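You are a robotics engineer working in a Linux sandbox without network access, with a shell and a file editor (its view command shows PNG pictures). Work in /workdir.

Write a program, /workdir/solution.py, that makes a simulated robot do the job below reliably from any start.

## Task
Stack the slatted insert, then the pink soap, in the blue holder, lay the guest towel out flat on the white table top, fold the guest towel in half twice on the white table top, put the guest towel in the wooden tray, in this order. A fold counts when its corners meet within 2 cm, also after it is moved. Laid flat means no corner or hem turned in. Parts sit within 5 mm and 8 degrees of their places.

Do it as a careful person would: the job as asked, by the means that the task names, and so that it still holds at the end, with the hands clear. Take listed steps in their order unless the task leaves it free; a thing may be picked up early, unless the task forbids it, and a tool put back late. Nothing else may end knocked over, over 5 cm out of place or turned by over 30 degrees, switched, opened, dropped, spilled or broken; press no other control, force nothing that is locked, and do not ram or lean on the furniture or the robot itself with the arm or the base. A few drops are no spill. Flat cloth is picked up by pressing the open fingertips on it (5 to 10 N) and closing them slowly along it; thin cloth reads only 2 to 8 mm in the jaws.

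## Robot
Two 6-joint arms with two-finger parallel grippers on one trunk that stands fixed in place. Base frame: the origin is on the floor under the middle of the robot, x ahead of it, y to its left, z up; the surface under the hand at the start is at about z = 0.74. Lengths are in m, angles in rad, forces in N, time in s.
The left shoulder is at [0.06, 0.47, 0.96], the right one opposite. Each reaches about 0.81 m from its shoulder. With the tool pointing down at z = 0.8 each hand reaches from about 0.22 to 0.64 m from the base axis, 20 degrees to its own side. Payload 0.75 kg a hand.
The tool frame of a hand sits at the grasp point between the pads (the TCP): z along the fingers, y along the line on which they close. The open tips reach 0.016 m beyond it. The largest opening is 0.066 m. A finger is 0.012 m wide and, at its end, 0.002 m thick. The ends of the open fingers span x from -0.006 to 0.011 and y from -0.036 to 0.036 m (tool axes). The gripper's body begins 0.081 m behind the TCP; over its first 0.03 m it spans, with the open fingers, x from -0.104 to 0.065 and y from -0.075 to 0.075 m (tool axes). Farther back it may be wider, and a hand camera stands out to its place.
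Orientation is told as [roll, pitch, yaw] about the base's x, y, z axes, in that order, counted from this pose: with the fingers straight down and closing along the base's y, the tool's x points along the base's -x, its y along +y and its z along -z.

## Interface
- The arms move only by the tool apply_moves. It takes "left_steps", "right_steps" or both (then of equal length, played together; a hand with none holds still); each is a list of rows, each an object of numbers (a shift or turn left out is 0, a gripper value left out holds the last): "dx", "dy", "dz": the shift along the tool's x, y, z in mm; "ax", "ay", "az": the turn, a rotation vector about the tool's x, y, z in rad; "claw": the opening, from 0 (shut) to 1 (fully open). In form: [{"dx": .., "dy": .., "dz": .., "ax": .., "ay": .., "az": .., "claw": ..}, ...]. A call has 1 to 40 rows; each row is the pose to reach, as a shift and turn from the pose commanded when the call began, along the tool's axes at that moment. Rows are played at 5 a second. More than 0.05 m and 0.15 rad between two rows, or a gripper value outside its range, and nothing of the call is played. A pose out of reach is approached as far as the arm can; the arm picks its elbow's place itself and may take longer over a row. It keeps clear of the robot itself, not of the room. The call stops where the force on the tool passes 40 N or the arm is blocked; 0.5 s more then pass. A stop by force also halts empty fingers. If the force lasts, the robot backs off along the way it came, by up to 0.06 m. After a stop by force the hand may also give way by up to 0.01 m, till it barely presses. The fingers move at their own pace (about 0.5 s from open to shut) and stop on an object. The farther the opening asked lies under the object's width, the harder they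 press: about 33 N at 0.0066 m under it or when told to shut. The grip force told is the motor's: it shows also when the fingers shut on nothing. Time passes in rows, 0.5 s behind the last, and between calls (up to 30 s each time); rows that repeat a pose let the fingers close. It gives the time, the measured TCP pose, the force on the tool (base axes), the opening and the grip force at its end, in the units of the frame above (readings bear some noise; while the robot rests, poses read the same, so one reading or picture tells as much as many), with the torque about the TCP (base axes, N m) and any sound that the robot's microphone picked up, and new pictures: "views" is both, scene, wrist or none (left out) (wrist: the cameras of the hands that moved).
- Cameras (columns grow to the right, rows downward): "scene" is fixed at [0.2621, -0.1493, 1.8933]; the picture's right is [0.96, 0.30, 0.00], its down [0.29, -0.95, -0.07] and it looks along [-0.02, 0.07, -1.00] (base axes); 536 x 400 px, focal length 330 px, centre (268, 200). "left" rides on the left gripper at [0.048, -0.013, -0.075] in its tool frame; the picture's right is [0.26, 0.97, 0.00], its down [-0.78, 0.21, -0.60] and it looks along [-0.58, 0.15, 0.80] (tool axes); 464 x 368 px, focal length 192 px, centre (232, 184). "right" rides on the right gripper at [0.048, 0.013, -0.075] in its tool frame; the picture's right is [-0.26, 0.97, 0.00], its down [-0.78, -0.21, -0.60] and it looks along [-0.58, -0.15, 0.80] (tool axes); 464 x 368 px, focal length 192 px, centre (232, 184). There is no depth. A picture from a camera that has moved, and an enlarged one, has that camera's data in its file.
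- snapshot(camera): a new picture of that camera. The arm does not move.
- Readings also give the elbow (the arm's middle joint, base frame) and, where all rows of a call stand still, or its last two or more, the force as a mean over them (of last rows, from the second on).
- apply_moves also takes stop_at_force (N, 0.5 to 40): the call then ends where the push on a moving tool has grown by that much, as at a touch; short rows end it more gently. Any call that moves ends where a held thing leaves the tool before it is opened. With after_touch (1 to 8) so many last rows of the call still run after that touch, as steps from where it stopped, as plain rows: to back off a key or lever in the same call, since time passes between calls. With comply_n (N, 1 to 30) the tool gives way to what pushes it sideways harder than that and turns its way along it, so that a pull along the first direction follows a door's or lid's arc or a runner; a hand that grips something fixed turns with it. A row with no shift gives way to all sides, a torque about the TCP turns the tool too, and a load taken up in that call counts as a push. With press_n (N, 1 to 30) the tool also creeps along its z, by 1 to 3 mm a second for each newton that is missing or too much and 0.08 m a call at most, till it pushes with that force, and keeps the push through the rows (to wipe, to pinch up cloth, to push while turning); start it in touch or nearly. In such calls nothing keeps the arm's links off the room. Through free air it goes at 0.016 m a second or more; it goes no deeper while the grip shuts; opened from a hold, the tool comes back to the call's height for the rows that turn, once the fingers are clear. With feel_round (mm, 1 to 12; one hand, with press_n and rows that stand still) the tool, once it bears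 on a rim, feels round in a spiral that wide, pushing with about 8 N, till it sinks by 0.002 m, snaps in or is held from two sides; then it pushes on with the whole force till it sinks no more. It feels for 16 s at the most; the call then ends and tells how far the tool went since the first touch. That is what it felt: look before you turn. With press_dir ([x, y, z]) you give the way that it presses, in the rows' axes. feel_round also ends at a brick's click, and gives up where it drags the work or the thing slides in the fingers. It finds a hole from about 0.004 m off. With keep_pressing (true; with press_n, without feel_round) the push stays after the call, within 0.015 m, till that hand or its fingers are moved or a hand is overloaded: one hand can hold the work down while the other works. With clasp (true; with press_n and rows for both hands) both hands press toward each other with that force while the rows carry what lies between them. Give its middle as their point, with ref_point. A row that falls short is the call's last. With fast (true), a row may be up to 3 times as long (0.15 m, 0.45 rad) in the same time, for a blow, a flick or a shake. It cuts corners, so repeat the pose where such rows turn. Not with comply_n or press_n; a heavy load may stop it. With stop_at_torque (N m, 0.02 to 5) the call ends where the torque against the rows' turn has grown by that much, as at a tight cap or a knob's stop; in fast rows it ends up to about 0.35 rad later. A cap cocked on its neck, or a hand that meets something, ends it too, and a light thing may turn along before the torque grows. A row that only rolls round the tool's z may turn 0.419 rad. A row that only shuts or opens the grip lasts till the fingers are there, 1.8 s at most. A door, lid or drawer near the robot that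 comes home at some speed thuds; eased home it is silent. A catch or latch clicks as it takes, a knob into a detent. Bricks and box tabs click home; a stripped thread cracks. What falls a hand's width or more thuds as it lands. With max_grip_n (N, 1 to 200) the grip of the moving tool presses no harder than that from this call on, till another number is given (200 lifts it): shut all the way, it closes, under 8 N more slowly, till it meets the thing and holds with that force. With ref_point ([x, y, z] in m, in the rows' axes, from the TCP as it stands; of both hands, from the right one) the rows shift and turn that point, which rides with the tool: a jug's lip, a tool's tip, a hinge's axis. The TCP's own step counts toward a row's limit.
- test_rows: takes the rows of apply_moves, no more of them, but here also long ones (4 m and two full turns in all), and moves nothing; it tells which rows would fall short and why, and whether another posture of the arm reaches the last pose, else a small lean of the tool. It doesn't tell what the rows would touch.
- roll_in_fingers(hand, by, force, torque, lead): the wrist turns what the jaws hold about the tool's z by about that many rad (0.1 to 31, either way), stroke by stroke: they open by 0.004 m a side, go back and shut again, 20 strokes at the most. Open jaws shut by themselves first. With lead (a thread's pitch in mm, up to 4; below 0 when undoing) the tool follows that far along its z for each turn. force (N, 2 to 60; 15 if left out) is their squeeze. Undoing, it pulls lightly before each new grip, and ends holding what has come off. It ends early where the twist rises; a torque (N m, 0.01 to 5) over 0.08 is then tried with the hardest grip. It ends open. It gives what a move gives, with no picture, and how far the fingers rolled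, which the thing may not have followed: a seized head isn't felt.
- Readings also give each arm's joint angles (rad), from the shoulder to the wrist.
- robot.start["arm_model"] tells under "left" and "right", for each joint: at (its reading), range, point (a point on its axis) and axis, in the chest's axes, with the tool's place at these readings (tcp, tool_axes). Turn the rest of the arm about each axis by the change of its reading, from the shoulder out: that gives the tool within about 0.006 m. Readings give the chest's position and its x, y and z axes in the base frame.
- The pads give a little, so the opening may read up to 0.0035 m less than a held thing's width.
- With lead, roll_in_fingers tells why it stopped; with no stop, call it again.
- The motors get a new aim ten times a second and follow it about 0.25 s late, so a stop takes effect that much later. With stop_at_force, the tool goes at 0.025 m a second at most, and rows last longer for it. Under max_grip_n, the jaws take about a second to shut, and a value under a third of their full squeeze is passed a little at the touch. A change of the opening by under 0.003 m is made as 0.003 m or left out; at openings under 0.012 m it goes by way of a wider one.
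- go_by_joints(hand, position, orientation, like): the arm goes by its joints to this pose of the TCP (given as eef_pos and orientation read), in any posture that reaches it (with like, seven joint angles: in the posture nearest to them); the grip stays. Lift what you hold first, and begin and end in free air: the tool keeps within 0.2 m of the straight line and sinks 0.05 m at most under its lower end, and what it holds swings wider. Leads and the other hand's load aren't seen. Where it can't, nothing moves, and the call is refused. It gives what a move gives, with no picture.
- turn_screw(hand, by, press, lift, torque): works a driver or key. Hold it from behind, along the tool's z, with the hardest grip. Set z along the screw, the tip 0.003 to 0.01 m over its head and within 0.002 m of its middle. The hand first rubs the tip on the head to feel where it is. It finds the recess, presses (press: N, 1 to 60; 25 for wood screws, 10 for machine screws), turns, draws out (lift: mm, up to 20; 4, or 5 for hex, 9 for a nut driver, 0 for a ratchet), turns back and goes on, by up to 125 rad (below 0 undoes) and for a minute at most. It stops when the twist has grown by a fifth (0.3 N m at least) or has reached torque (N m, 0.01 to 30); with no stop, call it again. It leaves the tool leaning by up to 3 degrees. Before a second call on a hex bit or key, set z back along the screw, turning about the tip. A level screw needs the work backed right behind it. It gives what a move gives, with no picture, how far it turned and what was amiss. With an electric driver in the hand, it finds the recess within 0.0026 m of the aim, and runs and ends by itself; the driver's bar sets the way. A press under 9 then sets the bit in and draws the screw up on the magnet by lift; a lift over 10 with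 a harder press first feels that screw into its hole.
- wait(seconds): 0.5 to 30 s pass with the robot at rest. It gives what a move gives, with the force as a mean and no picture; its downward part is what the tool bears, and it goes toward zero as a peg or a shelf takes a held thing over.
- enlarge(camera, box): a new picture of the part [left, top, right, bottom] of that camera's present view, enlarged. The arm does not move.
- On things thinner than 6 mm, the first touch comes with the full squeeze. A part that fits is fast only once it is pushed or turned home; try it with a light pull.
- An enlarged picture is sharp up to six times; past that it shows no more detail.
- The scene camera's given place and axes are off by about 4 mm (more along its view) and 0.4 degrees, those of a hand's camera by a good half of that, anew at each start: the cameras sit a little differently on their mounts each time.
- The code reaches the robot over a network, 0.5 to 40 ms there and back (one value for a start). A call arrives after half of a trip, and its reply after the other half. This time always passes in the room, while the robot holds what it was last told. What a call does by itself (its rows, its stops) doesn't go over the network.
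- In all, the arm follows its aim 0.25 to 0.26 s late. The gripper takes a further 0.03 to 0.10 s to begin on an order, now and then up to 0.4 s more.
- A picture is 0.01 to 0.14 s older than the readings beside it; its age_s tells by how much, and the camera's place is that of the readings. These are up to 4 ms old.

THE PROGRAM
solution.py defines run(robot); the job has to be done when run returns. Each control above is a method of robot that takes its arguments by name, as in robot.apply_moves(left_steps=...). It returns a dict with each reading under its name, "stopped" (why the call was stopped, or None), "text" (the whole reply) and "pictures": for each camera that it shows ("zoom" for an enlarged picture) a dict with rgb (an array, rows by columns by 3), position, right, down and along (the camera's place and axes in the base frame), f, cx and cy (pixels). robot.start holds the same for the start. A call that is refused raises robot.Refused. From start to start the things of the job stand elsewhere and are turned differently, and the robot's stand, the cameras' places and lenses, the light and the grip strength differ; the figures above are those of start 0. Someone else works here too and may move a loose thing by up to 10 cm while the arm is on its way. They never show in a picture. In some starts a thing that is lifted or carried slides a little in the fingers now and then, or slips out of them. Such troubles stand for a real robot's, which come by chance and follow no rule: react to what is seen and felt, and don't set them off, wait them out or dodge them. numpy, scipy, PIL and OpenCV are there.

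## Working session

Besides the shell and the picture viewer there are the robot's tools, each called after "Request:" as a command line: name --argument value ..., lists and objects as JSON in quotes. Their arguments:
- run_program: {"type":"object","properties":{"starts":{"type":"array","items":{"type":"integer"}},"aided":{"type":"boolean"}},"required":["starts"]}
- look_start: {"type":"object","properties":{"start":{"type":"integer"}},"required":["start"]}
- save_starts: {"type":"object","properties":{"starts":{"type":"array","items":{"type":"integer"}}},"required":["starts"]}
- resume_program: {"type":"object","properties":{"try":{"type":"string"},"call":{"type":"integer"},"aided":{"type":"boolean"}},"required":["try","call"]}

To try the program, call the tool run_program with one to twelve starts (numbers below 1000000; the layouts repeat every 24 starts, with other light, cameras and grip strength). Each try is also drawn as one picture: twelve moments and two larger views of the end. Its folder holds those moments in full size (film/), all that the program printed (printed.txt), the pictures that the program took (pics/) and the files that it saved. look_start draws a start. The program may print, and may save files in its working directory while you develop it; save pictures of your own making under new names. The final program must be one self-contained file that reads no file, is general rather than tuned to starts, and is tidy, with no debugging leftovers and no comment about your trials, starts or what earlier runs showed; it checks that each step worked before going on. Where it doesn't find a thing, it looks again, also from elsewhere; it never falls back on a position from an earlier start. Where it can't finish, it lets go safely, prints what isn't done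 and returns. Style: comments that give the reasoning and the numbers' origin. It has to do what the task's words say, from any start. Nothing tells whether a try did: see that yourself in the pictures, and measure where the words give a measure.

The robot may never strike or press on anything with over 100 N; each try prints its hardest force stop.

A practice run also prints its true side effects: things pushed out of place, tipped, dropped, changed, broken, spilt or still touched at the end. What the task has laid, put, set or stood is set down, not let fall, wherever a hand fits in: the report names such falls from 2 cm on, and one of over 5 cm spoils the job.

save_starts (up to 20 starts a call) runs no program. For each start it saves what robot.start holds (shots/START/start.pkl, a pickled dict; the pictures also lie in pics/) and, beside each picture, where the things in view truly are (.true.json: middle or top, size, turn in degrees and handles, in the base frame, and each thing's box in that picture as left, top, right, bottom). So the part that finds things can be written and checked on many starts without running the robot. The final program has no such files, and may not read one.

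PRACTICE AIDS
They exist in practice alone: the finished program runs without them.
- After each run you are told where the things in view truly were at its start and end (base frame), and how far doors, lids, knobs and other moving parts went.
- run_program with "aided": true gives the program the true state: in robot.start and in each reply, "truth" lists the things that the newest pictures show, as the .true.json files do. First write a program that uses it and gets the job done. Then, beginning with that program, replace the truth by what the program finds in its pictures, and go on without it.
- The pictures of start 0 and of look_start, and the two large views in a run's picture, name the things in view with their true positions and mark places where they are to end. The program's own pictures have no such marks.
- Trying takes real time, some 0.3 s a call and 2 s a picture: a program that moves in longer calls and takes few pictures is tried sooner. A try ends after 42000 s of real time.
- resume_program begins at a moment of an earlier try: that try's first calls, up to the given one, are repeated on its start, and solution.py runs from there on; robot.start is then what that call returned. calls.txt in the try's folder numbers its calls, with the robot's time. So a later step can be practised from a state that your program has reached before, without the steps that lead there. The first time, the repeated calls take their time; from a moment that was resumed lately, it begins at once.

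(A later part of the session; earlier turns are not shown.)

```bash
cd /workdir; cat dev/parts/3_*
```

```text
# ------------------------------------------------------------------ pictures

# Sizes and corner radii as measured in enlarged pictures. A tint is (ln G/R, ln B/G) less that
# of the table's white, which makes it the same under every light and in every camera.
Shape = namedtuple('Shape', 'length width height radius profile tint')
Cloth = namedtuple('Cloth', 'view outline own z')  # the outline runs anticlockwise, a point every 2 mm
# A profile lists (height, how far the ends stand back there, how far the sides do).
SHAPES = {'holder': Shape(0.092, 0.066, 0.016, 0.015, [(0, 0.003, 0.003), (0.012, 0, 0), (0.016, 0.0015, 0.0015)], (0.20, 0.23)),
          'insert': Shape(0.074, 0.050, 0.017, 0.001, [(0, 0.010, 0.001), (0.011, 0, 0), (0.017, 0, 0)], (-0.19, -0.26)),
          'soap': Shape(0.070, 0.045, 0.026, 0.007, [(0, 0.004, 0.004), (0.005, 0, 0), (0.021, 0, 0), (0.026, 0.004, 0.004)], (-0.25, 0.06)),
          'tray': Shape(0.325, 0.190, 0.022, 0.014, [(0, 0.003, 0.003), (0.022, 0, 0)], (-0.21, -0.13))}
DARKEST = {'holder': -2.2, 'insert': -1.5, 'soap': -1.2, 'tray': -1.9, 'towel': -2.7}  # ln of brightness against white
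COVERS = {'holder': ('insert', 'soap', 'towel'), 'insert': ('soap', 'towel'), 'soap': ('towel',), 'tray': ('towel',)}
SEAT = {'insert': TABLE_Z + 0.006, 'soap': TABLE_Z + 0.023}  # the holder's floor, and the top of the insert on it
TOWEL_LENGTH, TOWEL_WIDTH = 0.397, 0.275
LAYER = 0.005  # each layer of the towel lies this much higher than the one under it


def shell(thing, spot, floor):
    """Points whose hull is the thing, standing at that spot and height."""
    s = SHAPES[thing]
    out = along(np.radians(np.add.outer([0, 90, 180, 270], [1, 30, 60, 89]).ravel())).T
    ring = np.sign(out) * (np.array([s.length, s.width]) / 2 - s.radius) + out * s.radius
    axes = np.array([along(spot[2]), across(spot[2])])
    return np.vstack([np.c_[spot[:2] + (ring - np.sign(out) * back) @ axes, np.full(len(ring), floor + z)]
                      for z, *back in s.profile])


def floor_under(thing, spot, spots):
    """The height at which a thing stands: that of its seat if it is over the holder."""
    return SEAT[thing] if thing in SEAT and 'holder' in spots and dist(spot, spots['holder']) < 0.04 else TABLE_Z


def solve(misfit, doubt, noise):
    """The numbers with the least misfit, given that they lie about zero with the covariance doubt;
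    and their covariance afterwards. Neighbouring edge points err alike, so all of them together weigh
    as much as 25 independent ones; those that are off by many times the noise count less and less."""
    root = np.linalg.cholesky(doubt)

    def weighted(x, width):
        r = misfit(root @ x) / noise
        return np.r_[np.sign(r) * width * np.sqrt(np.log1p((r / width) ** 2) * 25 / len(r)), x]

    x = np.zeros(len(doubt))
    for width in (20, 2):  # first with all points in play, then with those that agree
        result = least_squares(weighted, x, args=(width,), max_nfev=25, ftol=1e-4)
        x = result.x
    return root @ x, root @ np.linalg.inv(result.jac.T @ result.jac) @ root.T


class View:
    """One picture, with its camera's geometry and its pixels sorted by colour."""

    def __init__(self, picture, white=None):
        self.origin = np.array(picture['position'], float)
        self.axes = np.array([picture['right'], picture['down'], picture['along']], float)
        self.focal, self.centre = picture['f'], np.array([picture['cx'], picture['cy']]) - 0.5
        log = np.log(cv2.GaussianBlur(np.asarray(picture['rgb'], np.float32), (0, 0), 0.8) + 3)
        tone = np.dstack([log[..., 1] - log[..., 0], log[..., 2] - log[..., 1], log.mean(2)])
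        if white is None:  # the table is the brightest of what has hardly any colour
            plain = tone[np.hypot(tone[..., 0] + 0.04, tone[..., 1] + 0.08) < 0.2]
            white = np.median(plain[plain[:, 2] >= np.percentile(plain[:, 2], 80)], 0)
        self.white, self.tint, self.light = white, (tone - white)[..., :2], (tone - white)[..., 2]
        # The robot is a dark, bluish grey. An outline next to it or to the picture's border is not a thing's own.
        dark = (np.linalg.norm(self.tint, axis=2) < 0.16) & (self.light < np.where(self.tint[..., 1] > 0.05, -0.7, -1.0))
        dark = cv2.morphologyEx(dark.astype(np.uint8), cv2.MORPH_OPEN, np.ones((max(5, int(self.focal / 100)),) * 2, np.uint8))
        dark[[0, -1]] = dark[:, [0, -1]] = 1
        self.hidden = cv2.dilate(dark, np.ones((9, 9), np.uint8)) > 0

    def pixel(self, points):
        d = (np.asarray(points) - self.origin) @ self.axes.T
        return self.centre + self.focal * d[..., :2] / np.maximum(d[..., 2:], 1e-3)

    def ground(self, pixels, z):
        ray = (pixels - self.centre) / self.focal @ self.axes[:2] + self.axes[2]
        return self.origin[:2] + ray[..., :2] * (z - self.origin[2]) / np.minimum(ray[..., 2:], -0.02)

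    def grain(self, xy):
        """The size of a pixel on the table."""
        return max((np.r_[xy[:2], TABLE_Z + 0.015] - self.origin) @ self.axes[2], 0.03) / self.focal

    def carried(self, old, new):
        """The same picture, had the hand that bears the camera been at the new frame instead of the old."""
        view, turn = copy(self), new[1] @ old[1].T
        view.origin, view.axes = new[0] + turn @ (self.origin - old[0]), self.axes @ turn.T
        return view

    def sample(self, image, points, z=TABLE_Z):
        """An image's values at points of the table; NaN where they are out of view."""
        uv = self.pixel(np.concatenate([points, np.full_like(points[..., :1], z)], -1))
        return map_coordinates(image, [uv[..., 1], uv[..., 0]], output=float, order=1, cval=np.nan)

    def bare(self, points):
        """Which points show as bare table top."""
        return (self.sample(self.light, points) > -0.6) & (self.sample(np.linalg.norm(self.tint, axis=2), points) < 0.12)

    def mask(self, thing):
        if thing == 'towel':  # teal, tint (0.54, 0.06)
            mask = (self.tint[..., 0] > 0.2) & (self.tint[..., 1] < 0.5 * self.tint[..., 0] + 0.02)
        else:  # an edge pixel mixes the thing's tint with white: the same hue, in part
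            tint = np.array(SHAPES[thing].tint)
            share = self.tint @ tint / (tint @ tint)
            mask = (share > 0.42) & (abs(cross(unit(tint), self.tint)) < 0.03 + 0.07 * share)
        mask &= self.light > DARKEST[thing]
        mask = cv2.morphologyEx(mask.astype(np.uint8), cv2.MORPH_OPEN, np.ones((3, 3), np.uint8))
        slot = 0.006 if thing == 'insert' else 0.0  # bridges the slots between the slats
        size = 2 * int(slot * self.focal / (self.origin[2] - TABLE_Z)) + 3
        return cv2.morphologyEx(mask, cv2.MORPH_CLOSE, np.ones((size, size), np.uint8))

    def contours(self, thing):
        """Outlines of the patches in a thing's colour, largest first. The two woods are so alike
        that single pixels do not tell them apart; the median hue of a whole patch does."""
        mask, found = self.mask(thing), []
        patches = cv2.findContours(mask, cv2.RETR_EXTERNAL, cv2.CHAIN_APPROX_NONE)[0]
        for contour in sorted(patches, key=len, reverse=True)[:20]:
            inside = cv2.drawContours(np.zeros_like(mask), [contour], 0, 1, -1) & mask > 0
            tint = np.median(self.tint[inside], 0)
            if len(contour) > 15 and thing in ('towel', max(SHAPES, key=lambda name: unit(SHAPES[name].tint) @ tint)):
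                found.append(contour[:, 0].astype(float))
        return found

    def own(self, pixels, covers=()):
        """Which pixels of an outline do not border on the robot or on a thing in front."""
        hidden = self.hidden.copy()
        for thing in covers:
            hidden |= cv2.dilate(self.mask(thing), np.ones((9, 9), np.uint8)) > 0
        column, row = np.round(pixels).astype(int).T
        return ~hidden[row, column]

    def edge(self, thing, near):
        """Pixels on the outline of a rigid thing near that place, spaced at a hundredth of its girth."""
        shape = SHAPES[thing]
        pieces = [c for c in self.contours(thing)
                  if dist(self.ground(c.mean(0), TABLE_Z + 0.015), near) < shape.length / 2 + 0.025]
        if not pieces:
            return np.zeros((0, 2))
        ring = resampled(hull(np.vstack(pieces)), (shape.length + shape.width) / 50 / self.grain(near))
        slack = np.linalg.norm(ring[:, None] - np.vstack(pieces), axis=2).min(1)  # large where the hull spans a gap
        return ring[self.own(ring, COVERS[thing]) & (slack < 2 + 0.004 / self.grain(near))]

    def misfit(self, points, edge):
        """How far pixels of an edge lie outside the outline of some points, in metres."""
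        ring = hull(self.pixel(points))
        sides = np.roll(ring, -1, 0) - ring
        sides /= np.maximum(np.linalg.norm(sides, axis=1, keepdims=True), 1e-9)
        return (cross(edge[:, None] - ring, sides).max(1) + 0.5) * self.grain(points.mean(0))  # contours run inside

    def fit(self, thing, near, floor):
        """The spot of a thing near that spot, and the share of its girth that bears it out."""
        edge, best = self.edge(thing, near), (None, 0.0)
        for spot in (near, near + [0, 0, np.pi / 2]) if len(edge) > 15 else ():
            def misfit(change):
                return self.misfit(shell(thing, spot + change, floor), edge)

            change = solve(misfit, np.diag([0.05, 0.05, 0.5]) ** 2, 0.0005 + self.grain(near) / 2)[0]
            good = abs(misfit(change)) < 0.002 + self.grain(near)
            score = (good.sum() - 0.5 * (~good).sum()) / 100
            if score > best[1]:
                best = spot + change, score
        return best


class Eyes:
    """Finds things for the map, and ties the hands to it."""

    def __init__(self, arms):
        self.arms, self.robot, self.white, self.whole = arms, arms.robot, {}, {}
        arms.park()
        view = self.view()
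        xs, ys = np.arange(0.1, 0.85, 0.01), np.arange(-0.4, 0.9, 0.01)
        self.grid = np.dstack(np.meshgrid(xs, ys, indexing='ij'))
        # The table stands square to the robot. Floor and wall are darker than its top by 0.35 or more.
        light = view.sample(view.light, self.grid)
        self.near_edge = xs[np.argmax(np.mean(light[:, ys < 0.4] > -0.45, axis=1) > 0.3)]
        drop = np.median(np.nan_to_num(light[xs > 0.3, :-2] - light[xs > 0.3, 2:]), axis=0) * (ys[2:] > 0.3)
        self.left_edge = ys[np.argmax(drop)] if drop.max() > 0.15 else ys[-1]

    def view(self, camera='scene', centre=None, half=0.0):
        """A new picture; with a centre, an enlarged one of the table that far round it."""
        if centre is None:
            picture = self.robot.snapshot(camera=camera)['pictures'][camera]
        else:
            whole = self.whole[camera]
            middle, size = whole.pixel(np.r_[centre[:2], TABLE_Z + 0.015]), np.array(whole.light.shape[::-1])
            reach = max(half / whole.grain(centre), 30)  # six times is as sharp as it gets
            box = np.r_[np.clip(middle - reach, 0, size - 30), np.clip(middle + reach, 30, size)]
            picture = self.robot.enlarge(camera=camera, box=[int(b) for b in box])['pictures']['zoom']
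        view = View(picture, self.white.get(camera))
        self.white[camera] = view.white
        if camera in HANDS:
            view = view.carried(self.arms.reading(camera), self.arms.true_frame(camera, self.arms.bias[camera]))
        if centre is None:
            self.whole[camera] = view
        return view

    def outlooks(self):
        """Cameras to look with: the scene's with the arms out of the way in two manners, then the hands' from high up."""
        for place in ((0.07, 0.23), (0.32, 0.47)):
            self.arms.park(place=place)
            yield 'scene'
        for hand, y in ((LEFT, 0.42), (LEFT, 0.15), (RIGHT, -0.1), (RIGHT, -0.4)):
            self.arms.park()
            self.arms.move({hand: pose([0.36, y], 1.05, 0)})
            yield hand

    def survey(self, camera, things):
        """The spots of those things that a camera shows, each taken from an enlarged picture."""
        whole, places, best = self.view(camera), [], {}
        for thing in things:
            for contour in whole.contours(thing):
                spot, length, _ = bounding_box(whole.ground(contour, TABLE_Z + 0.015))
                on_table = self.near_edge < spot[0] < 0.9 and -0.7 < spot[1] < self.left_edge
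                if on_table and 0.4 < length / SHAPES[thing].length < 1.7 and all(dist(spot, p) > 0.02 for p in places):
                    places.append(spot)
                    close = self.view(camera, spot, SHAPES[thing].length / 2 + 0.05)
                    for name in things:  # from the bottom of the stack up, so that each one's floor is known
                        seen, score = close.fit(name, spot, floor_under(name, spot, {n: b[0] for n, b in best.items()}))
                        if score > best.get(name, (None, 0.4))[1]:
                            best[name] = seen, score
        check(camera, best)  #D
        return {name: spot for name, (spot, _) in best.items()}

    def find(self, needed, things=('holder', 'insert', 'soap')):
        spots = {}
        for camera in self.outlooks():
            spots = {**self.survey(camera, things), **spots}
            if all(name in spots for name in needed):
                return spots
        raise Setback('cannot find the ' + ' and the '.join(name for name in needed if name not in spots))

    def clutter(self):
        """Points that the last scene picture does not show as bare table."""
        return self.grid[~self.whole['scene'].bare(self.grid) | (self.grid[..., 1] > self.left_edge)]

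    def cloth(self, z, camera='scene'):
        """The towel as a camera shows it, taking its edge to lie at that height; None if it is not in view."""
        view = self.view(camera)
        for enlarged in (False, True):
            patches = [(c, view.ground(c, z)) for c in view.contours('towel')]
            patches = [(c, o) for c, o in patches if 0.1 < o[:, 0].mean() < 0.9 and abs(o[:, 1].mean()) < 0.7]
            if not patches:
                return None
            contour, outline = max(patches, key=lambda patch: area(patch[1]))
            if not enlarged:
                middle = bounding_box(outline)[0]
                view = self.view(camera, middle, abs(contour - view.pixel(np.r_[middle[:2], z])).max() * view.grain(middle) + 0.025)
        outline = resampled(outline if cv2.contourArea(outline.astype(np.float32), True) > 0 else outline[::-1], 0.002)
        return Cloth(view, outline, view.sample(view.hidden.astype(float), outline, z) == 0, z)

    def find_cloth(self, z):
        for camera in self.outlooks():
            cloth = self.cloth(z, camera)
            if cloth and cloth.own.mean() > 0.6 and area(cloth.outline) > 0.01:
                check_cloth(cloth)  #D
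                return cloth
        raise Setback('cannot find the towel')

    def tie(self, hand, view, misfit, noise):
        """Corrects an arm's bias till its camera sees an outline where the map has it (a Kalman step).
        Where no likely bias makes the two agree, it leaves the bias alone and gives False."""
        arms, bias = self.arms, self.arms.bias[hand]
        old = arms.true_frame(hand, bias)

        def rest(change):
            return misfit(view.carried(old, arms.true_frame(hand, bias + change)))

        change, doubt = solve(rest, arms.doubt[hand] + np.diag(BIAS_DRIFT ** 2), noise)
        agreed = np.median(abs(rest(change))) < 2 * noise and dist(arms.true_frame(hand, bias + change)[0], old[0]) < 0.025
        before = arms.where(hand); arms.bias[hand] = bias + change; after = arms.where(hand); arms.bias[hand] = bias  #D
        log('  tie', hand[0], agreed, mm(after - before), 'rest', mm(np.percentile(abs(rest(change)), [50, 90])), len(rest(change)))  #D
        if agreed:
            arms.bias[hand], arms.doubt[hand] = bias + change, doubt
        return agreed

    def tie_to_thing(self, hand, thing, spot, floor=TABLE_Z):
        view = self.view(hand)
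        seen, score = view.fit(thing, spot, floor)
        log('  sees', thing, seen is not None and mm(seen - spot), round(score, 2))  #D
        # Cameras and readings together err by up to 2.5 cm and 0.2 rad; more than that is the thing's own move.
        if score < 0.15 or dist(seen, spot) > 0.03 or abs(wrap(seen[2] - spot[2], np.pi)) > 0.3:
            raise Setback(f'the {thing} is not where it was')
        points, edge = shell(thing, spot, floor), view.edge(thing, seen)
        self.tie(hand, view, lambda v: v.misfit(points, edge), 0.0005 + view.grain(spot) / 2)

    def hover(self, hand, p, thing, spot, floor=TABLE_Z, height=0.065):
        """Comes in over a pose, higher than the crumpled towel, and ties the open hand to the thing under it."""
        aim, over = self.arms.aim[hand], at_height(shifted(p, *-p[4:] * 0.05), floor + height)
        self.arms.move({hand: [at_height(aim, max(aim[2], 0.86)), at_height(over, max(over[2], 0.86)), over]}, gap=OPEN)
        self.tie_to_thing(hand, thing, spot, floor)

    def tie_to_cloth(self, hand, cloth, xy):
        """Goes by the towel's edge within 9 cm of the place that is to be touched."""
        view, outline = self.view(hand), cloth.outline
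        tree, sides = cKDTree(outline), np.roll(outline, -2, 0) - np.roll(outline, 2, 0)
        sides /= np.maximum(np.linalg.norm(sides, axis=1, keepdims=True), 1e-9)
        edge = np.vstack(view.contours('towel') + [np.zeros((0, 2))])[::3]
        seen = view.ground(edge, cloth.z)
        edge = edge[view.own(edge) & (np.linalg.norm(seen - xy[:2], axis=1) < 0.09) & cloth.own[tree.query(seen)[1]]]

        def misfit(v):
            points = v.ground(edge, cloth.z)
            nearest = tree.query(points)[1]
            return cross(points - outline[nearest], sides[nearest])

        agreed = len(edge) > 20 and self.tie(hand, view, misfit, 0.0015)
        if not agreed and not view.sample(view.mask('towel'), xy[None, :2], cloth.z) > 0:
            raise Setback('the towel is not where it was')
```

```bash
cd /workdir; cat dev/f2.py dev/sm.py dev/build.py dev/ed.py; python3 dev/f2.py 283; python3 dev/f2.py 280
```

```text
"f2.py runs : fold details in the quarter's own axes (u along, v left), layers L1..L4 relative to L2"
import sys,glob,re,json,numpy as np
for a in sys.argv[1:]:
  for d in sorted(glob.glob(f'/workdir/runs/{a}*')):
    L=open(d+'/log.txt').read().splitlines(); order=None; C=None; out=''; half=''
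    for l in L:
        n=l.split('/')[0]; t=l.split(' ',1)[1].strip()
        if t.startswith('cloth') and 'TRUE' in t:
            v=re.findall(r'\[\[.*\]\]|\[[^\[\]]*\]',t); spot,size,C=[np.array(json.loads(x)) for x in v]
        if t.startswith('lower'): Z=np.array(json.loads(t[t.index(']] ')+3:]))[:,2]
        if t.startswith('FOLD1'): f1='F1'+''.join('(%s,%s)'%m for m in re.findall(r'\[(-?\d+), (-?\d+),',t))
        if t.startswith('NOTE g'): g=t[5:].split('z')[0]
        if t.startswith('end ['):
            if 'Z' not in dir(): Z=C[:,2]; f1=''
            far=np.flatnonzero(C[:,0]>400); near=np.flatnonzero(C[:,0]<=400)
            order=list(far[np.argsort(Z[far])])+list(near[np.argsort(-Z[near])]); first=True
        if t.startswith('half'): v=t.split(); half='len%s@%s'%(int(v[4])-int(v[3]),v[5])
        if t.startswith('REL 2') and order:
            an=spot[2]/1000; R=np.array([[np.cos(an),np.sin(an)],[-np.sin(an),np.cos(an)]]); c=((C[order]-C[order[1]])[:,:2]@R.T).round().astype(int)
            if first: out+='\n%s:%s %s %s %s %dx%d'%(d.split('/')[-1].replace('_start','s'),n,f1,g,half,*size); first=False
            out+=' | '+' '.join('%d,%d'%tuple(c[k]) for k in (0,2,3))+' Q'+t.split()[-1]
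        if t.startswith('nip'): out+=' n'
    print(out[1:])
"sm.py run-prefix... : one short block per try"
import sys,glob,re
for a in sys.argv[1:]:
  for d in sorted(glob.glob(f'/workdir/runs/{a}*'),key=lambda d:(d.split('_start')[0],int(d.split('start')[1]))):
    L=open(d+'/log.txt').read().splitlines(); o=[]
    for l in L:
        n=l.split('/')[0]; t=re.sub(r', ',',',l.split(' ',1)[1].strip())
        if t.startswith('FOLD1'): o.append(n+':F1'+''.join('(%s,%s)'%m for m in re.findall(r'\[(-?\d+),(-?\d+),',t)))
        elif t.startswith('REL'): o.append(n+':Q'+t.split()[-1])
        elif t.startswith('SETBACK'): o.append(n+':!'+t[8:].replace('the ','').replace('move stopped: stopped in ','')[:44])
        elif t.startswith('!!') and 'None' in t[:16]: o.append(n+':reach')
        elif t.startswith('reanchor'): o.append(n+':anch')
        elif t.startswith(('carry','slide')): o.append(t[0]+t.split()[1][0])
        elif t.startswith('span'): o.append('D')
        elif t.startswith('sides'): o.append('.')
        elif t.startswith('nip'): o.append('n'+t.split()[1])
        elif t.startswith('push'): o.append('push')
        elif t.startswith('NOTE'): o.append(t[5:])
    P=[p for p in open(d+'/printed.txt').read().splitlines() if not p.startswith('Setback')]
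    print('*',d.split('/')[-1].replace('_start','s'),L[-1].split()[0],' '.join(o).replace('. ','.'),'|',' '.join(P[-2:]).replace(', ',','))
import sys,glob,re
final=len(sys.argv)>1 and sys.argv[1]=='final'
src='\n\n'.join(open(f).read() for f in sorted(glob.glob('/workdir/dev/parts/[1-8]_*.py')))
if final: src=''.join(l for l in src.splitlines(True) if not l.rstrip().endswith('#D'))
else:
    src+='\n\n'+open('/workdir/dev/parts/9_debug.py').read()
    for f in sys.argv[1:]: src+='\n\n'+open(f).read()
open('/workdir/solution.py','w').write(src); compile(src,'s','exec'); print(len(src.splitlines()),'lines')
def sub(f,*pairs):
    import glob
    f=glob.glob(f'/workdir/dev/parts/{f}_*.py')[0]; s=open(f).read()
    for a,b in zip(pairs[::2],pairs[1::2]):
        if '…' in a:
            p,q=a.split('…'); assert s.count(p)==1,(s.count(p),p); i=s.index(p); j=s.index(q,i+len(p)) if q else len(s); s=s[:i]+b+s[j:]
        else:
            assert s.count(a)==1,(s.count(a),a); s=s.replace(a,b)
    open(f,'w').write(s)
283s75:679 F1(14,10)(4,11) g50/92 len194@-46 209x142 | 7,-18 18,-8 -6,-5 Q24 | 6,-17 18,-8 -5,-4 Q23
283s75:902 F1(-2,-3)(-7,-7) g53/90 len198@-75 202x141 | -3,3 -3,-4 -13,-2 Q13 | -2,3 -2,-4 -14,-1 Q14 n n | -4,21 -1,-9 -13,-4 Q30
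283s82:530 F1(6,3)(-2,-7) g24/119 len196@-59 199x158 | 0,-7 -9,-34 -25,-15 Q35
283s86:362 F1(1,-6)(1,-10) g68/64 len202@-54 205x140 | -6,-2 2,-8 -16,-4 Q18 | -6,-1 1,-7 -17,-4 Q18
283s86:603 F1(7,-3)(3,9) g52/77 len190@-52 208x144 | -3,-5 19,-13 2,-10 Q23 | -3,-7 19,-14 2,-10 Q23
283s86:839 F1(-9,1)(-5,-12) g62/67 len198@-40 201x149 | 1,9 -11,1 -22,12 Q26 | 2,10 -10,0 -22,13 Q25
283s87:291 F1(-4,5)(-4,-12) g56/112 len200@-41 202x145 | 5,2 -2,-2 -18,0 Q23 | 4,2 -2,-3 -19,0 Q23
283s87:486 F1(-2,-6)(9,-17) g56/84 len196@-49 198x145 | -5,3 -13,6 -12,7 Q14 | -6,4 -13,7 -12,7 Q15 n n | -8,16 -10,3 -13,4 Q18
283s90:325 F1(11,7)(-1,-5) g47/95 len197@-42 201x151 | 4,-11 6,1 -12,5 Q23
283s90:517 F1(14,2)(14,-12) g32/40 len192@-56 199x147 | 0,-14 -93,-81 -18,4 Q124
283s90:696 F1(28,3)(2,-9) g25/65 len191@-41 206x153 | 1,-26 12,3 -6,6 Q32
283s90:879 F1(20,3)(10,-14) g30/47 len194@-43 200x146 | 0,-14 -3,9 -16,4 Q24 | 0,-14 -3,9 -15,3 Q24
280s74:362 F1(-2,-5)(9,-17) g54/82 len193@-56 207x143 | -4,2 9,4 1,0 Q13 n n | -9,19 11,-1 0,-1 Q28
280s74:586 F1(-1,-5)(13,-18) g65/85 len193@-52 205x142 | -6,2 7,-3 0,-9 Q14 n n | -8,15 9,-7 1,-6 Q28 | -8,14 9,-6 0,-6 Q27 | -8,15 9,-6 0,-5 Q26
280s80:321 F1(7,3)(3,-8) g56/86 len194@-57 198x148 | 2,-8 1,4 -10,8 Q21
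280s80:564 F1(-4,-11)(14,-21) g55/81 len189@-55 205x142 | -13,6 11,9 6,6 Q24
280s80:717 F1(-3,-4)(7,-15) g44/77 len195@-64 202x145 | -4,3 2,5 -12,9 Q16 n n | -9,18 2,3 -12,7 Q20
280s89:361 F1(4,-4)(9,-10) g56/84 len193@-52 223x142 | -4,-2 29,-11 3,-2 Q34
280s89:645 F1(-3,-7)(1,-11) g59/84 len191@-45 214x146 | -7,4 20,-9 2,-3 Q31 | -7,4 21,-10 3,-4 Q31
280s89:991 F1(-7,-6)(11,-19) g53/80 len198@-70 200x142 | -7,8 -1,4 -6,0 Q11 | -7,8 -2,4 -7,-1 Q11
280s95:276 F1(-1,-6)(11,-13) g60/124 len191@-40 210x150 | -5,0 13,1 -4,1 Q18
280s95:540 F1(-4,-6)(-1,-13) g48/100 len200@-41 213x145 | -6,4 8,-12 -9,-6 Q21
280s95:896 F1(-7,-4)(7,-14) g44/136 len203@-47 206x152 | -6,2 -14,-22 -24,-19 Q30
```

```bash
cd /workdir; cat dev/parts/4_*
```

```text
# ------------------------------------------------------------------ holder, insert and soap

OVER_RIM = TABLE_Z + SHAPES['holder'].height + 0.002  # fingertips that open any lower wedge in the holder and lift it


def mismatch(a, b):
    """Distance and angle between two spots of things that look the same when turned end for end."""
    return dist(a, b), abs(wrap(a[2] - b[2], np.pi))


def grasp_pose(thing, spot, floor):
    """Upright, closing across the short side. The holder is as wide as the open jaws, so it is taken by its wall."""
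    wall = 0.031 if thing == 'holder' else 0.0
    z = floor + (0.006 if thing == 'soap' else 0.008)
    return pose(spot[:2] + across(spot[2]) * wall, z if floor == TABLE_Z else max(z, OVER_RIM), spot[2])


def astray(shift, turn):
    """The cost of a holder that stands so far from home: 1 for about half of the 5 cm or 30 degrees allowed."""
    return (shift / 0.025) ** 2 + (wrap(turn, np.pi) / 0.2) ** 2


def plan_push(holder, home, left_edge, spare=0.0):
    """The best straight push towards home: its cost, and the hand's first and last pose. The open fingers cage the
    trailing corner, one on each of its sides; that guides the slippery holder as long as both of them push."""
    offsets, share = np.linspace(-0.04, 0.04, 9), np.array([0, 1])
    dx, dy, turn, lean = (g.reshape(-1, 1) for g in np.meshgrid(offsets, offsets, np.linspace(-0.4, 0.4, 9), [0.3, 0.5, 0.7]))
    shift = np.array([home[0] + dx - holder[0], home[1] + dy - holder[1]])
    way, length = np.arctan2(shift[1], shift[0]), np.hypot(*shift)
    slants = wrap(way - holder[2], np.pi) - turn * share  # of the way against the holder's length
    side = np.sign(slants[:, :1])
    margins = np.clip(np.minimum(side * slants, np.pi / 2 - side * slants), 1e-3, None)  # till one finger pushes alone
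    # With the fingers so turned and 27 mm behind the holder's middle, their joint force runs through that middle.
    yaws, leans = way - slants + side * 1.05 - 0.16 * slants, 0.3 + (lean - 0.3) * share  # leaning, they stay off the soap
    fingers = holder[:2, None, None] + shift * share - along(yaws) * 0.027
    wrists = fingers - along(yaws) * ((WRIST_TO_TCP + TIP) * np.sin(leans) + 0.02 * (1 - share))
    wall = left_edge + 0.075  # the wall is 14 cm beyond the table, and the wrist 5 cm thick
    barred = (np.hypot(*wrists - SHOULDER[LEFT][:2, None, None]) > STRETCH + 0.012 - spare) | (wrists[1] > wall - spare)
    costs = astray(np.hypot(dx, dy), holder[2] + turn - home[2]) + lean + 0.2 * length / margins ** 2
    costs = np.where(barred | (abs(turn) > 2 * length), np.inf, costs).mean(1)
    k = np.argmin(costs)
    unwound = yaws[k] - yaws[k, 0] + easy_yaw(LEFT, holder, yaws[k, 0])
    return costs[k], *(pose(xy, TABLE_Z + 0.008, yaw, along(yaw) * by) for xy, yaw, by in zip(fingers[:, k].T, unwound, leans[k]))


class Stack:
    """Builds the stack with the left hand, which must stand upright to seat a part. Where the holder is too far
    for that, or in the towel's way, it is borrowed: set down elsewhere while empty, and pushed home afterwards."""

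    def __init__(self, arms, eyes, towel):
        self.arms, self.eyes, self.towel = arms, eyes, towel
        self.home, self.borrowed = None, False  # where the holder stood when a hand first touched it
        self.grid = eyes.grid[::2, ::2].reshape(-1, 2)

    @staticmethod
    def beyond(xy):
        """How far a place lies outside the reach of the upright left hand, with 15 mm to spare for its bias."""
        return np.linalg.norm(xy[..., :2] - SHOULDER[LEFT][:2], axis=-1) - (STRETCH - 0.015)

    def crowding(self, thing, spot, starts, ends):
        """By how much a thing would come too near to others on each of some straight ways."""
        radius = np.hypot(*SHAPES[thing][:2]) / 2
        clutter = self.eyes.clutter()
        clutter = clutter[np.linalg.norm(clutter - spot[:2], axis=1) > radius + 0.02]  # its top is seen displaced
        return np.array([max(radius + 0.015 - off_segment(clutter, a, b).min(), 0) for a, b in zip(starts, ends)])

    def free_spot(self, thing, spot, clear_of):
        """The nearest free place in reach and clear of another spot; for a thing that must slide there, the way must be free too."""
        places = self.grid[(self.beyond(self.grid) < -0.015) & (np.linalg.norm(self.grid - clear_of[:2], axis=1) > 0.12)]
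        cost = np.linalg.norm(places - spot[:2], axis=1) + 20 * self.crowding(thing, spot, places, places)
        if self.beyond(spot) > 0.01:
            cost += 5 * self.crowding(thing, spot, [spot[:2]] * len(places), places)
        return np.r_[places[np.argmin(cost)], spot[2]]

    def berth(self, holder):
        """The spot to stack at: in reach, free, out of the towel's way, and so turned that one push takes the holder home."""
        places = self.grid[(self.beyond(self.grid) < 0) & (self.grid[:, 1] < self.eyes.left_edge - 0.07)]
        spots = [np.r_[p, self.home[2] + turn] for p in places[places[:, 0] > 0.54] for turn in np.linspace(-0.36, 0.36, 5)]
        spots = np.array([s for s in spots if not self.towel.needs(s)])
        costs = [plan_push(s, self.home, self.eyes.left_edge, spare=0.015)[0] + 5 * dist(s, self.home) for s in spots]
        return spots[np.argmin(costs + 50 * self.crowding('holder', holder, spots[:, :2], spots[:, :2]))]

    def slide(self, thing, spot, goal, floor=TABLE_Z):
        """Draws a thing over the table with two fingertips on its top, which a leaning hand can do from afar."""
        arms, hand = self.arms, min(HANDS, key=lambda h: max(dist(SHOULDER[h], spot), dist(SHOULDER[h], goal)))
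        yaw, top = azimuth(hand, spot), SEAT['insert'] if thing == 'holder' else floor + SHAPES[thing].height
        start, end = (within_reach(hand, pose(s, top, yaw, along(yaw) * 0.2)) for s in (spot, goal))
        log('slide', thing, hand, start, end)  #D
        self.eyes.hover(hand, start, thing, spot, floor)
        self.borrowed |= thing == 'holder' or floor == SEAT['insert']
        arms.move({hand: [shifted(start, dz=0.035), shifted(start, dz=0.012)]}, step=0.006, gap=0.025)
        arms.bear([hand], 2.0)
        end = shifted(end, *(arms.where(hand) - start)[:3])
        arms.move({hand: end}, step=0.008, force=2.0)
        for _ in range(3):  # the soft arm trails by a centimetre for each newton of drag
            arms.move({hand: shifted(arms.aim[hand], *(end - arms.where(hand))[:2])}, force=2.0)
            log('  trail', mm(end - arms.where(hand))[:2])  #D
        arms.move({hand: [end, shifted(end, dz=0.03)]}, step=0.01)

    def carry(self, thing, spots, goal, seat=None):
        """Lifts a thing just clear of the others, so that a slip is no fall, and sets it down at a spot or in its seat."""
        arms, spot = self.arms, spots[thing].copy()
        floor = floor_under(thing, spot, spots)
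        spot[2] = azimuth(LEFT, spot) + np.pi / 2 + wrap(spot[2] - azimuth(LEFT, spot) - np.pi / 2, np.pi)  # near wall
        turn = wrap(goal[2] - spot[2], np.pi)
        grasp, place = grasp_pose(thing, spot, floor), grasp_pose(thing, np.r_[goal[:2], spot[2] + turn], TABLE_Z)
        grasp[3] = easy_yaw(LEFT, (spot + goal) / 2, spot[2] + turn / 2, np.pi) - turn / 2
        place[3] = grasp[3] + turn
        log('carry', thing, spot, goal)  #D
        from_afar = seat and dist(spot, goal) > 0.04
        if from_afar:  # what is held will hide most of the holder, so the hand is tied to it while still empty
            self.eyes.hover(LEFT, place, 'holder', goal)
        bias_at_holder = arms.bias[LEFT]
        self.eyes.hover(LEFT, grasp, thing, spot, floor)
        self.borrowed |= thing == 'holder'
        arms.move({LEFT: shifted(grasp, dz=0.028)}, step=0.01, gap=0.025 if thing == 'holder' else OPEN)
        arms.settle(LEFT)
        arms.move({LEFT: grasp}, step=0.005)
        arms.settle(LEFT)
        if arms.where(LEFT)[2] > grasp[2] + 0.0015:  # fingertips that press on something would stick to it
            arms.move({LEFT: at_height(grasp, arms.where(LEFT)[2])})
        arms.jaws([LEFT], 0.0)
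        width, taken_at = arms.gap(LEFT), arms.where(LEFT)[2]
        log('  gap', width, 'z', mm(taken_at - floor), arms.reply['left_contact_force'])  #D
        if abs(width - (0.005 if thing == 'holder' else SHAPES[thing].width)) > 0.004:
            raise Setback(f'the jaws did not close on the {thing}')
        place[2] = taken_at - floor + (seat or TABLE_Z)
        heap = self.eyes.whole['scene'].sample(self.eyes.whole['scene'].mask('towel'), np.linspace(spot[:2], goal[:2]))
        height = taken_at - floor + TABLE_Z + (0.09 if np.nansum(heap) > 2 else 0.05 if thing == 'holder' else 0.04)
        arms.move({LEFT: at_height(grasp, height)}, step=0.01)
        if from_afar:
            arms.bias[LEFT] = bias_at_holder
            aside = across(place[3]) * np.copysign(0.085, across(place[3]) @ (SHOULDER[LEFT][:2] - goal[:2]))
            arms.move({LEFT: at_height(shifted(place, *aside + along(place[3]) * 0.015), height)}, step=0.02)
            footprint = goal[:2] + 0.8 * (shell('holder', goal, 0)[:, :2] - goal[:2])
            log('  bare', self.eyes.view(LEFT).bare(footprint).mean())  #D
            if self.eyes.view(LEFT).bare(footprint).mean() > 0.15:
                raise Setback('the holder is not where it was')
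        arms.move({LEFT: at_height(place, height)}, step=0.02)
        arms.move({LEFT: shifted(place, dz=0.014)}, step=0.005)
        arms.settle(LEFT)
        if seat:  # the part may have slid in the fingers
            hand = arms.where(LEFT)
            held, score = self.eyes.view(LEFT).fit(thing, hand[[0, 1, 3]], seat + hand[2] - place[2])
            log('  held', held is not None and mm(np.r_[held[:2] - hand[:2], wrap(held[2] - hand[3], np.pi)]), round(score, 2))  #D
            if score > 0.55 and dist(held, hand) < 0.025:
                place = shifted(place, *hand[:2] - held[:2])
                arms.move({LEFT: shifted(place, dz=0.012)}, step=0.005)
                arms.settle(LEFT)
        arms.move({LEFT: at_height(place, max(place[2], OVER_RIM if seat else 0))}, step=0.004)
        log('  down', mm(arms.where(LEFT) - place), arms.gap(LEFT), arms.reply['left_contact_force'])  #D
        arms.jaws([LEFT], width + 0.014)
        for _ in range(3):
            if arms.gap(LEFT) < width + 0.011:  # the tips have met the holder's walls after all: let go a little higher
                log('  WEDGED', arms.gap(LEFT))  #D
                arms.jaws([LEFT], 0.0)
                arms.move({LEFT: shifted(arms.aim[LEFT], dz=0.003)})
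                arms.jaws([LEFT], width + 0.014)
        arms.move({LEFT: shifted(arms.aim[LEFT], dz=0.04)}, step=0.008)

    def seat(self, part, play=0.003):
        """Takes the next step towards seating a part. True once it is seen to sit."""
        spots = self.eyes.find(['holder', part])
        holder = self.towel.stack = spots['holder']
        offset, angle = mismatch(spots[part], holder)
        if offset < play and angle < play * 30:  # the task's 5 mm and 8 degrees, less what a picture may be off
            return True
        under = spots.get('insert', holder) if part == 'soap' else holder  # the insert has some play in the holder
        aim = holder + np.r_[np.clip(under[:2] - holder[:2], -0.003, 0.003) / 2, 0]
        if offset < 0.006:  # a near miss tends to repeat itself
            aim[:2] += (aim - spots[part])[:2] / 2
        thing, goal, site = part, aim, holder
        if offset > 0.04 and (self.beyond(holder) > 0.01 or self.towel.needs(holder, slack=0.01)):
            self.home = self.home if self.borrowed else holder
            site = self.berth(holder)
            thing, goal = 'holder', site
            for other in {part, 'soap'} & set(spots):
                if dist(spots[other], site) < 0.095:
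                    thing, goal = other, self.free_spot(other, spots[other], site)
        if thing == 'holder' and part == 'soap':  # the insert in it leaves no room for a finger, but takes it along
            self.slide('insert', under, goal, SEAT['insert'])
        elif self.beyond(spots[thing]) < (0.02 if offset < 0.04 else 0.01):
            self.carry(thing, spots, goal, SEAT[part] if goal is aim else None)
        elif part == 'soap' and offset < 0.04:  # it slides on the insert more easily than the holder does on the table
            self.slide(part, spots[part], aim, SEAT[part])
        else:
            self.slide(thing, spots[thing], self.free_spot(thing, spots[thing], site))
        return False

    def bring_home(self):
        """Pushes a borrowed holder back. True once it is seen well inside the 5 cm and 30 degrees that are allowed."""
        if not self.borrowed:
            return True
        arms, spots = self.arms, self.eyes.find(['holder'])
        holder = spots['holder']
        offset, angle = mismatch(holder, self.home)
        if offset < 0.04 and angle < 0.42:
            return True
        cost, start, end = plan_push(holder, self.home, self.eyes.left_edge)
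        if cost > astray(offset, angle) + 1:
            raise Setback('no push would bring the holder nearer to where it stood')
        log('push', holder, self.home, cost, start, end)  #D

        def behind(p, back, up):
            return shifted(p, *along(p[3]) * -back, up)

        top = next(thing for thing in ('soap', 'insert', 'holder') if thing in spots and dist(spots[thing], holder) < 0.04)
        self.eyes.hover(LEFT, pose(holder, 0, start[3]), top, spots[top], SEAT.get(top, TABLE_Z), height=0.085)
        arms.move({LEFT: [behind(start, 0.05, 0.08), behind(start, 0.033, 0.017)]}, step=0.015)
        arms.settle(LEFT)
        arms.move({LEFT: [behind(start, 0.023, 0), start, end, behind(end, 0.023, 0), behind(end, 0.043, 0.05)]}, step=0.006)
        return False
```

```bash
cd /workdir; for r in 245 268 280 283; do for d in runs/${r}_*; do awk -v d=$d '/REL 2/{q=$NF} /size 2/{s=$4 $5} /extent/{e=$3 $4} /prongs/{p=$0} /NOTE M/{print d, $1, "Q" q, s, e, $3}' $d/log.txt; done; done | sed 's/runs\///'; cat dev/x25.py; grep -h -A3 "nip" runs/28[4-9]_*/log.txt | grep -E "nip|REL|VAR" | head -40
```

```text
245_start48 303/423 Q14 [199,147] [211,518] M4=14
245_start48 355/482 Q13 [202,141] [101,83] M4=14
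245_start51 498/666 Q14 [205,140] [400,416] M4=14
245_start51 854/1269 Q18 [206,145] [403,421] M4=19
245_start65 376/523 Q12 [201,143] [179,413] M4=12
245_start65 425/579 Q13 [202,141] [105,82] M4=7
245_start66 651/890 Q28 [202,155] [269,459] M?
268_start50 505/738 Q63 [215,154] [204,539] M?
268_start52 434/581 Q32 [213,146] [114,518] M?
268_start52 607/851 Q27 [210,143] [116,528] M4=27
268_start52 755/1072 Q29 [213,142] [114,519] M?
268_start52 964/1403 Q33 [211,142] [125,494] M?
268_start56 335/477 Q22 [202,143] [334,455] M?
268_start58 719/1095 Q17 [200,152] [271,437] M4=16
268_start63 715/1190 Q20 [206,147] [130,419] M?
268_start70 456/612 Q11 [199,140] [320,421] M4=11
268_start70 506/672 Q11 [198,148] [103,87] M4=11
280_start74 379/512 Q13 [207,143] [129,531] M4=13
280_start74 603/848 Q14 [205,142] [136,526] M4=14
280_start74 688/946 Q26 [208,163] [104,85] M3=10
280_start80 338/461 Q21 [198,148] [345,449] M4=20
280_start80 581/844 Q24 [205,142] [336,441] M?
280_start80 734/1068 Q16 [202,145] [349,442] M4=15
280_start80 782/1125 Q20 [202,160] [105,86] M3=15
280_start89 680/1017 Q31 [215,144] [196,409] M4=32
280_start89 1024/1574 Q11 [200,141] [176,406] M4=11
280_start95 293/396 Q18 [210,150] [126,535] M4=18
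280_start95 557/814 Q21 [213,145] [116,526] M4=20
280_start95 913/1421 Q30 [206,152] [119,538] M?
283_start75 718/1067 Q23 [210,145] [416,418] M?
283_start75 938/1408 Q14 [202,144] [409,414] M4=13
283_start86 398/550 Q18 [205,143] [405,433] M4=18
283_start86 639/932 Q23 [209,144] [411,432] M?
283_start86 873/1305 Q25 [202,152] [408,426] M?
283_start87 325/436 Q23 [202,145] [133,422] M4=24
283_start87 520/725 Q15 [198,146] [128,418] M4=16
283_start87 567/778 Q18 [198,151] [107,77] M3=12
283_start90 342/479 Q23 [201,151] [274,417] M?
283_start90 534/772 Q124 [199,147] [286,393] M?
283_start90 713/1044 Q32 [206,153] [288,413] M?
283_start90 918/1344 Q24 [198,146] [287,431] M?
PTS = [('280_start74', 361), ('283_start87', 502), ('283_start75', 919)]
def lay(tag):
    c = corners()[_S['order']]; k = np.array(_T['guest towel']['corners']); an = wrap(bounding_box(k[:, :2])[0][2], np.pi)
    log('L', tag, ' '.join('%d,%d' % tuple(mm((c[i] - c[1])[:2] @ np.array([along(an), across(an)]).T)) for i in (0, 2, 3)), 'a%.2f' % an)
def nip(self, cloth, crease, way):
    arms, gap, V = self.arms, 0.05, _S['V']
    before = nipping_pose(crease - along(way) * 0.025, TABLE_Z + 0.005, way, gap)
    arms.move({RIGHT: pose(before, 0.92, before[3], before[4:] / 3)})
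    self.approach(cloth, {RIGHT: before}, gap)
    arms.move({RIGHT: shifted(before, dz=0.025)}, step=0.015)
    arms.move({RIGHT: before}, step=0.006)
    arms.settle(RIGHT)
    arms.bear([RIGHT], 0.5)
    table = TABLE_Z + 0.005 + arms.aim[RIGHT][2] - before[2]
    for depth in V['ins']:
        inside = crease + along(way) * depth
        arms.creep(RIGHT, nipping_pose(inside, table, way, gap), gap); self.eyes.view(RIGHT); lay('in')
    for narrower in (0.038, 0.026, 0.016):
        arms.move({RIGHT: nipping_pose(inside, table + 0.002, way, narrower)}, step=0.003, gap=narrower)
    arms.jaws([RIGHT], 0.0); self.eyes.view(RIGHT); lay('shut%.1f' % (arms.gap(RIGHT) * 1000))
def carry(self, cloth):
    arms, (spot, _, width), V = self.arms, bounding_box(cloth.outline), _S['V']
    end, ahead = self.spot_of(cloth)[2], V.get('ahead', .015); z = V.get('z', .805)
    nip(self, cloth, spot[:2] - across(end) * width / 2 + along(end) * ahead, end + np.pi / 2)
    arms.move({RIGHT: at_height(arms.aim[RIGHT], z)}, step=0.015)
    axis = wrap(self.tray[2], np.pi)
    def over_tray(leftward, z, lean=0.9): return pose(self.tray[:2] + along(axis) * ahead + across(axis) * leftward, z, axis, across(axis) * lean)
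    for l in (.17, .07, -.03):
        arms.move({RIGHT: over_tray(l, z)}, step=0.013); self.eyes.view(RIGHT); lay(str(l))
    arms.move({RIGHT: over_tray(-0.053, 0.775, 0.7)}, step=0.012)
    arms.jaws([RIGHT], 0.03)
    arms.move({RIGHT: [over_tray(-0.08, 0.80, 0.7), over_tray(-0.10, 0.88, 0.4)]}, step=0.015)
def run(robot):
    arms, eyes, towel, stack = revive(robot, *which(robot, PTS))
    _S['V'] = v = variant(VS); log('VAR', v)
    c = eyes.find_cloth(.755); _S['order'] = np.argsort(corners()[:, 2]); lay('0')
    carry(towel, c)
    c = eyes.find_cloth(.755); lay('end'); rel(2)
VS = [dict(ins=(.008,)), dict(ins=(.052, .02)), dict(ins=(.016,), z=.785), dict(ins=(.016,), ahead=.04, z=.83)]
```

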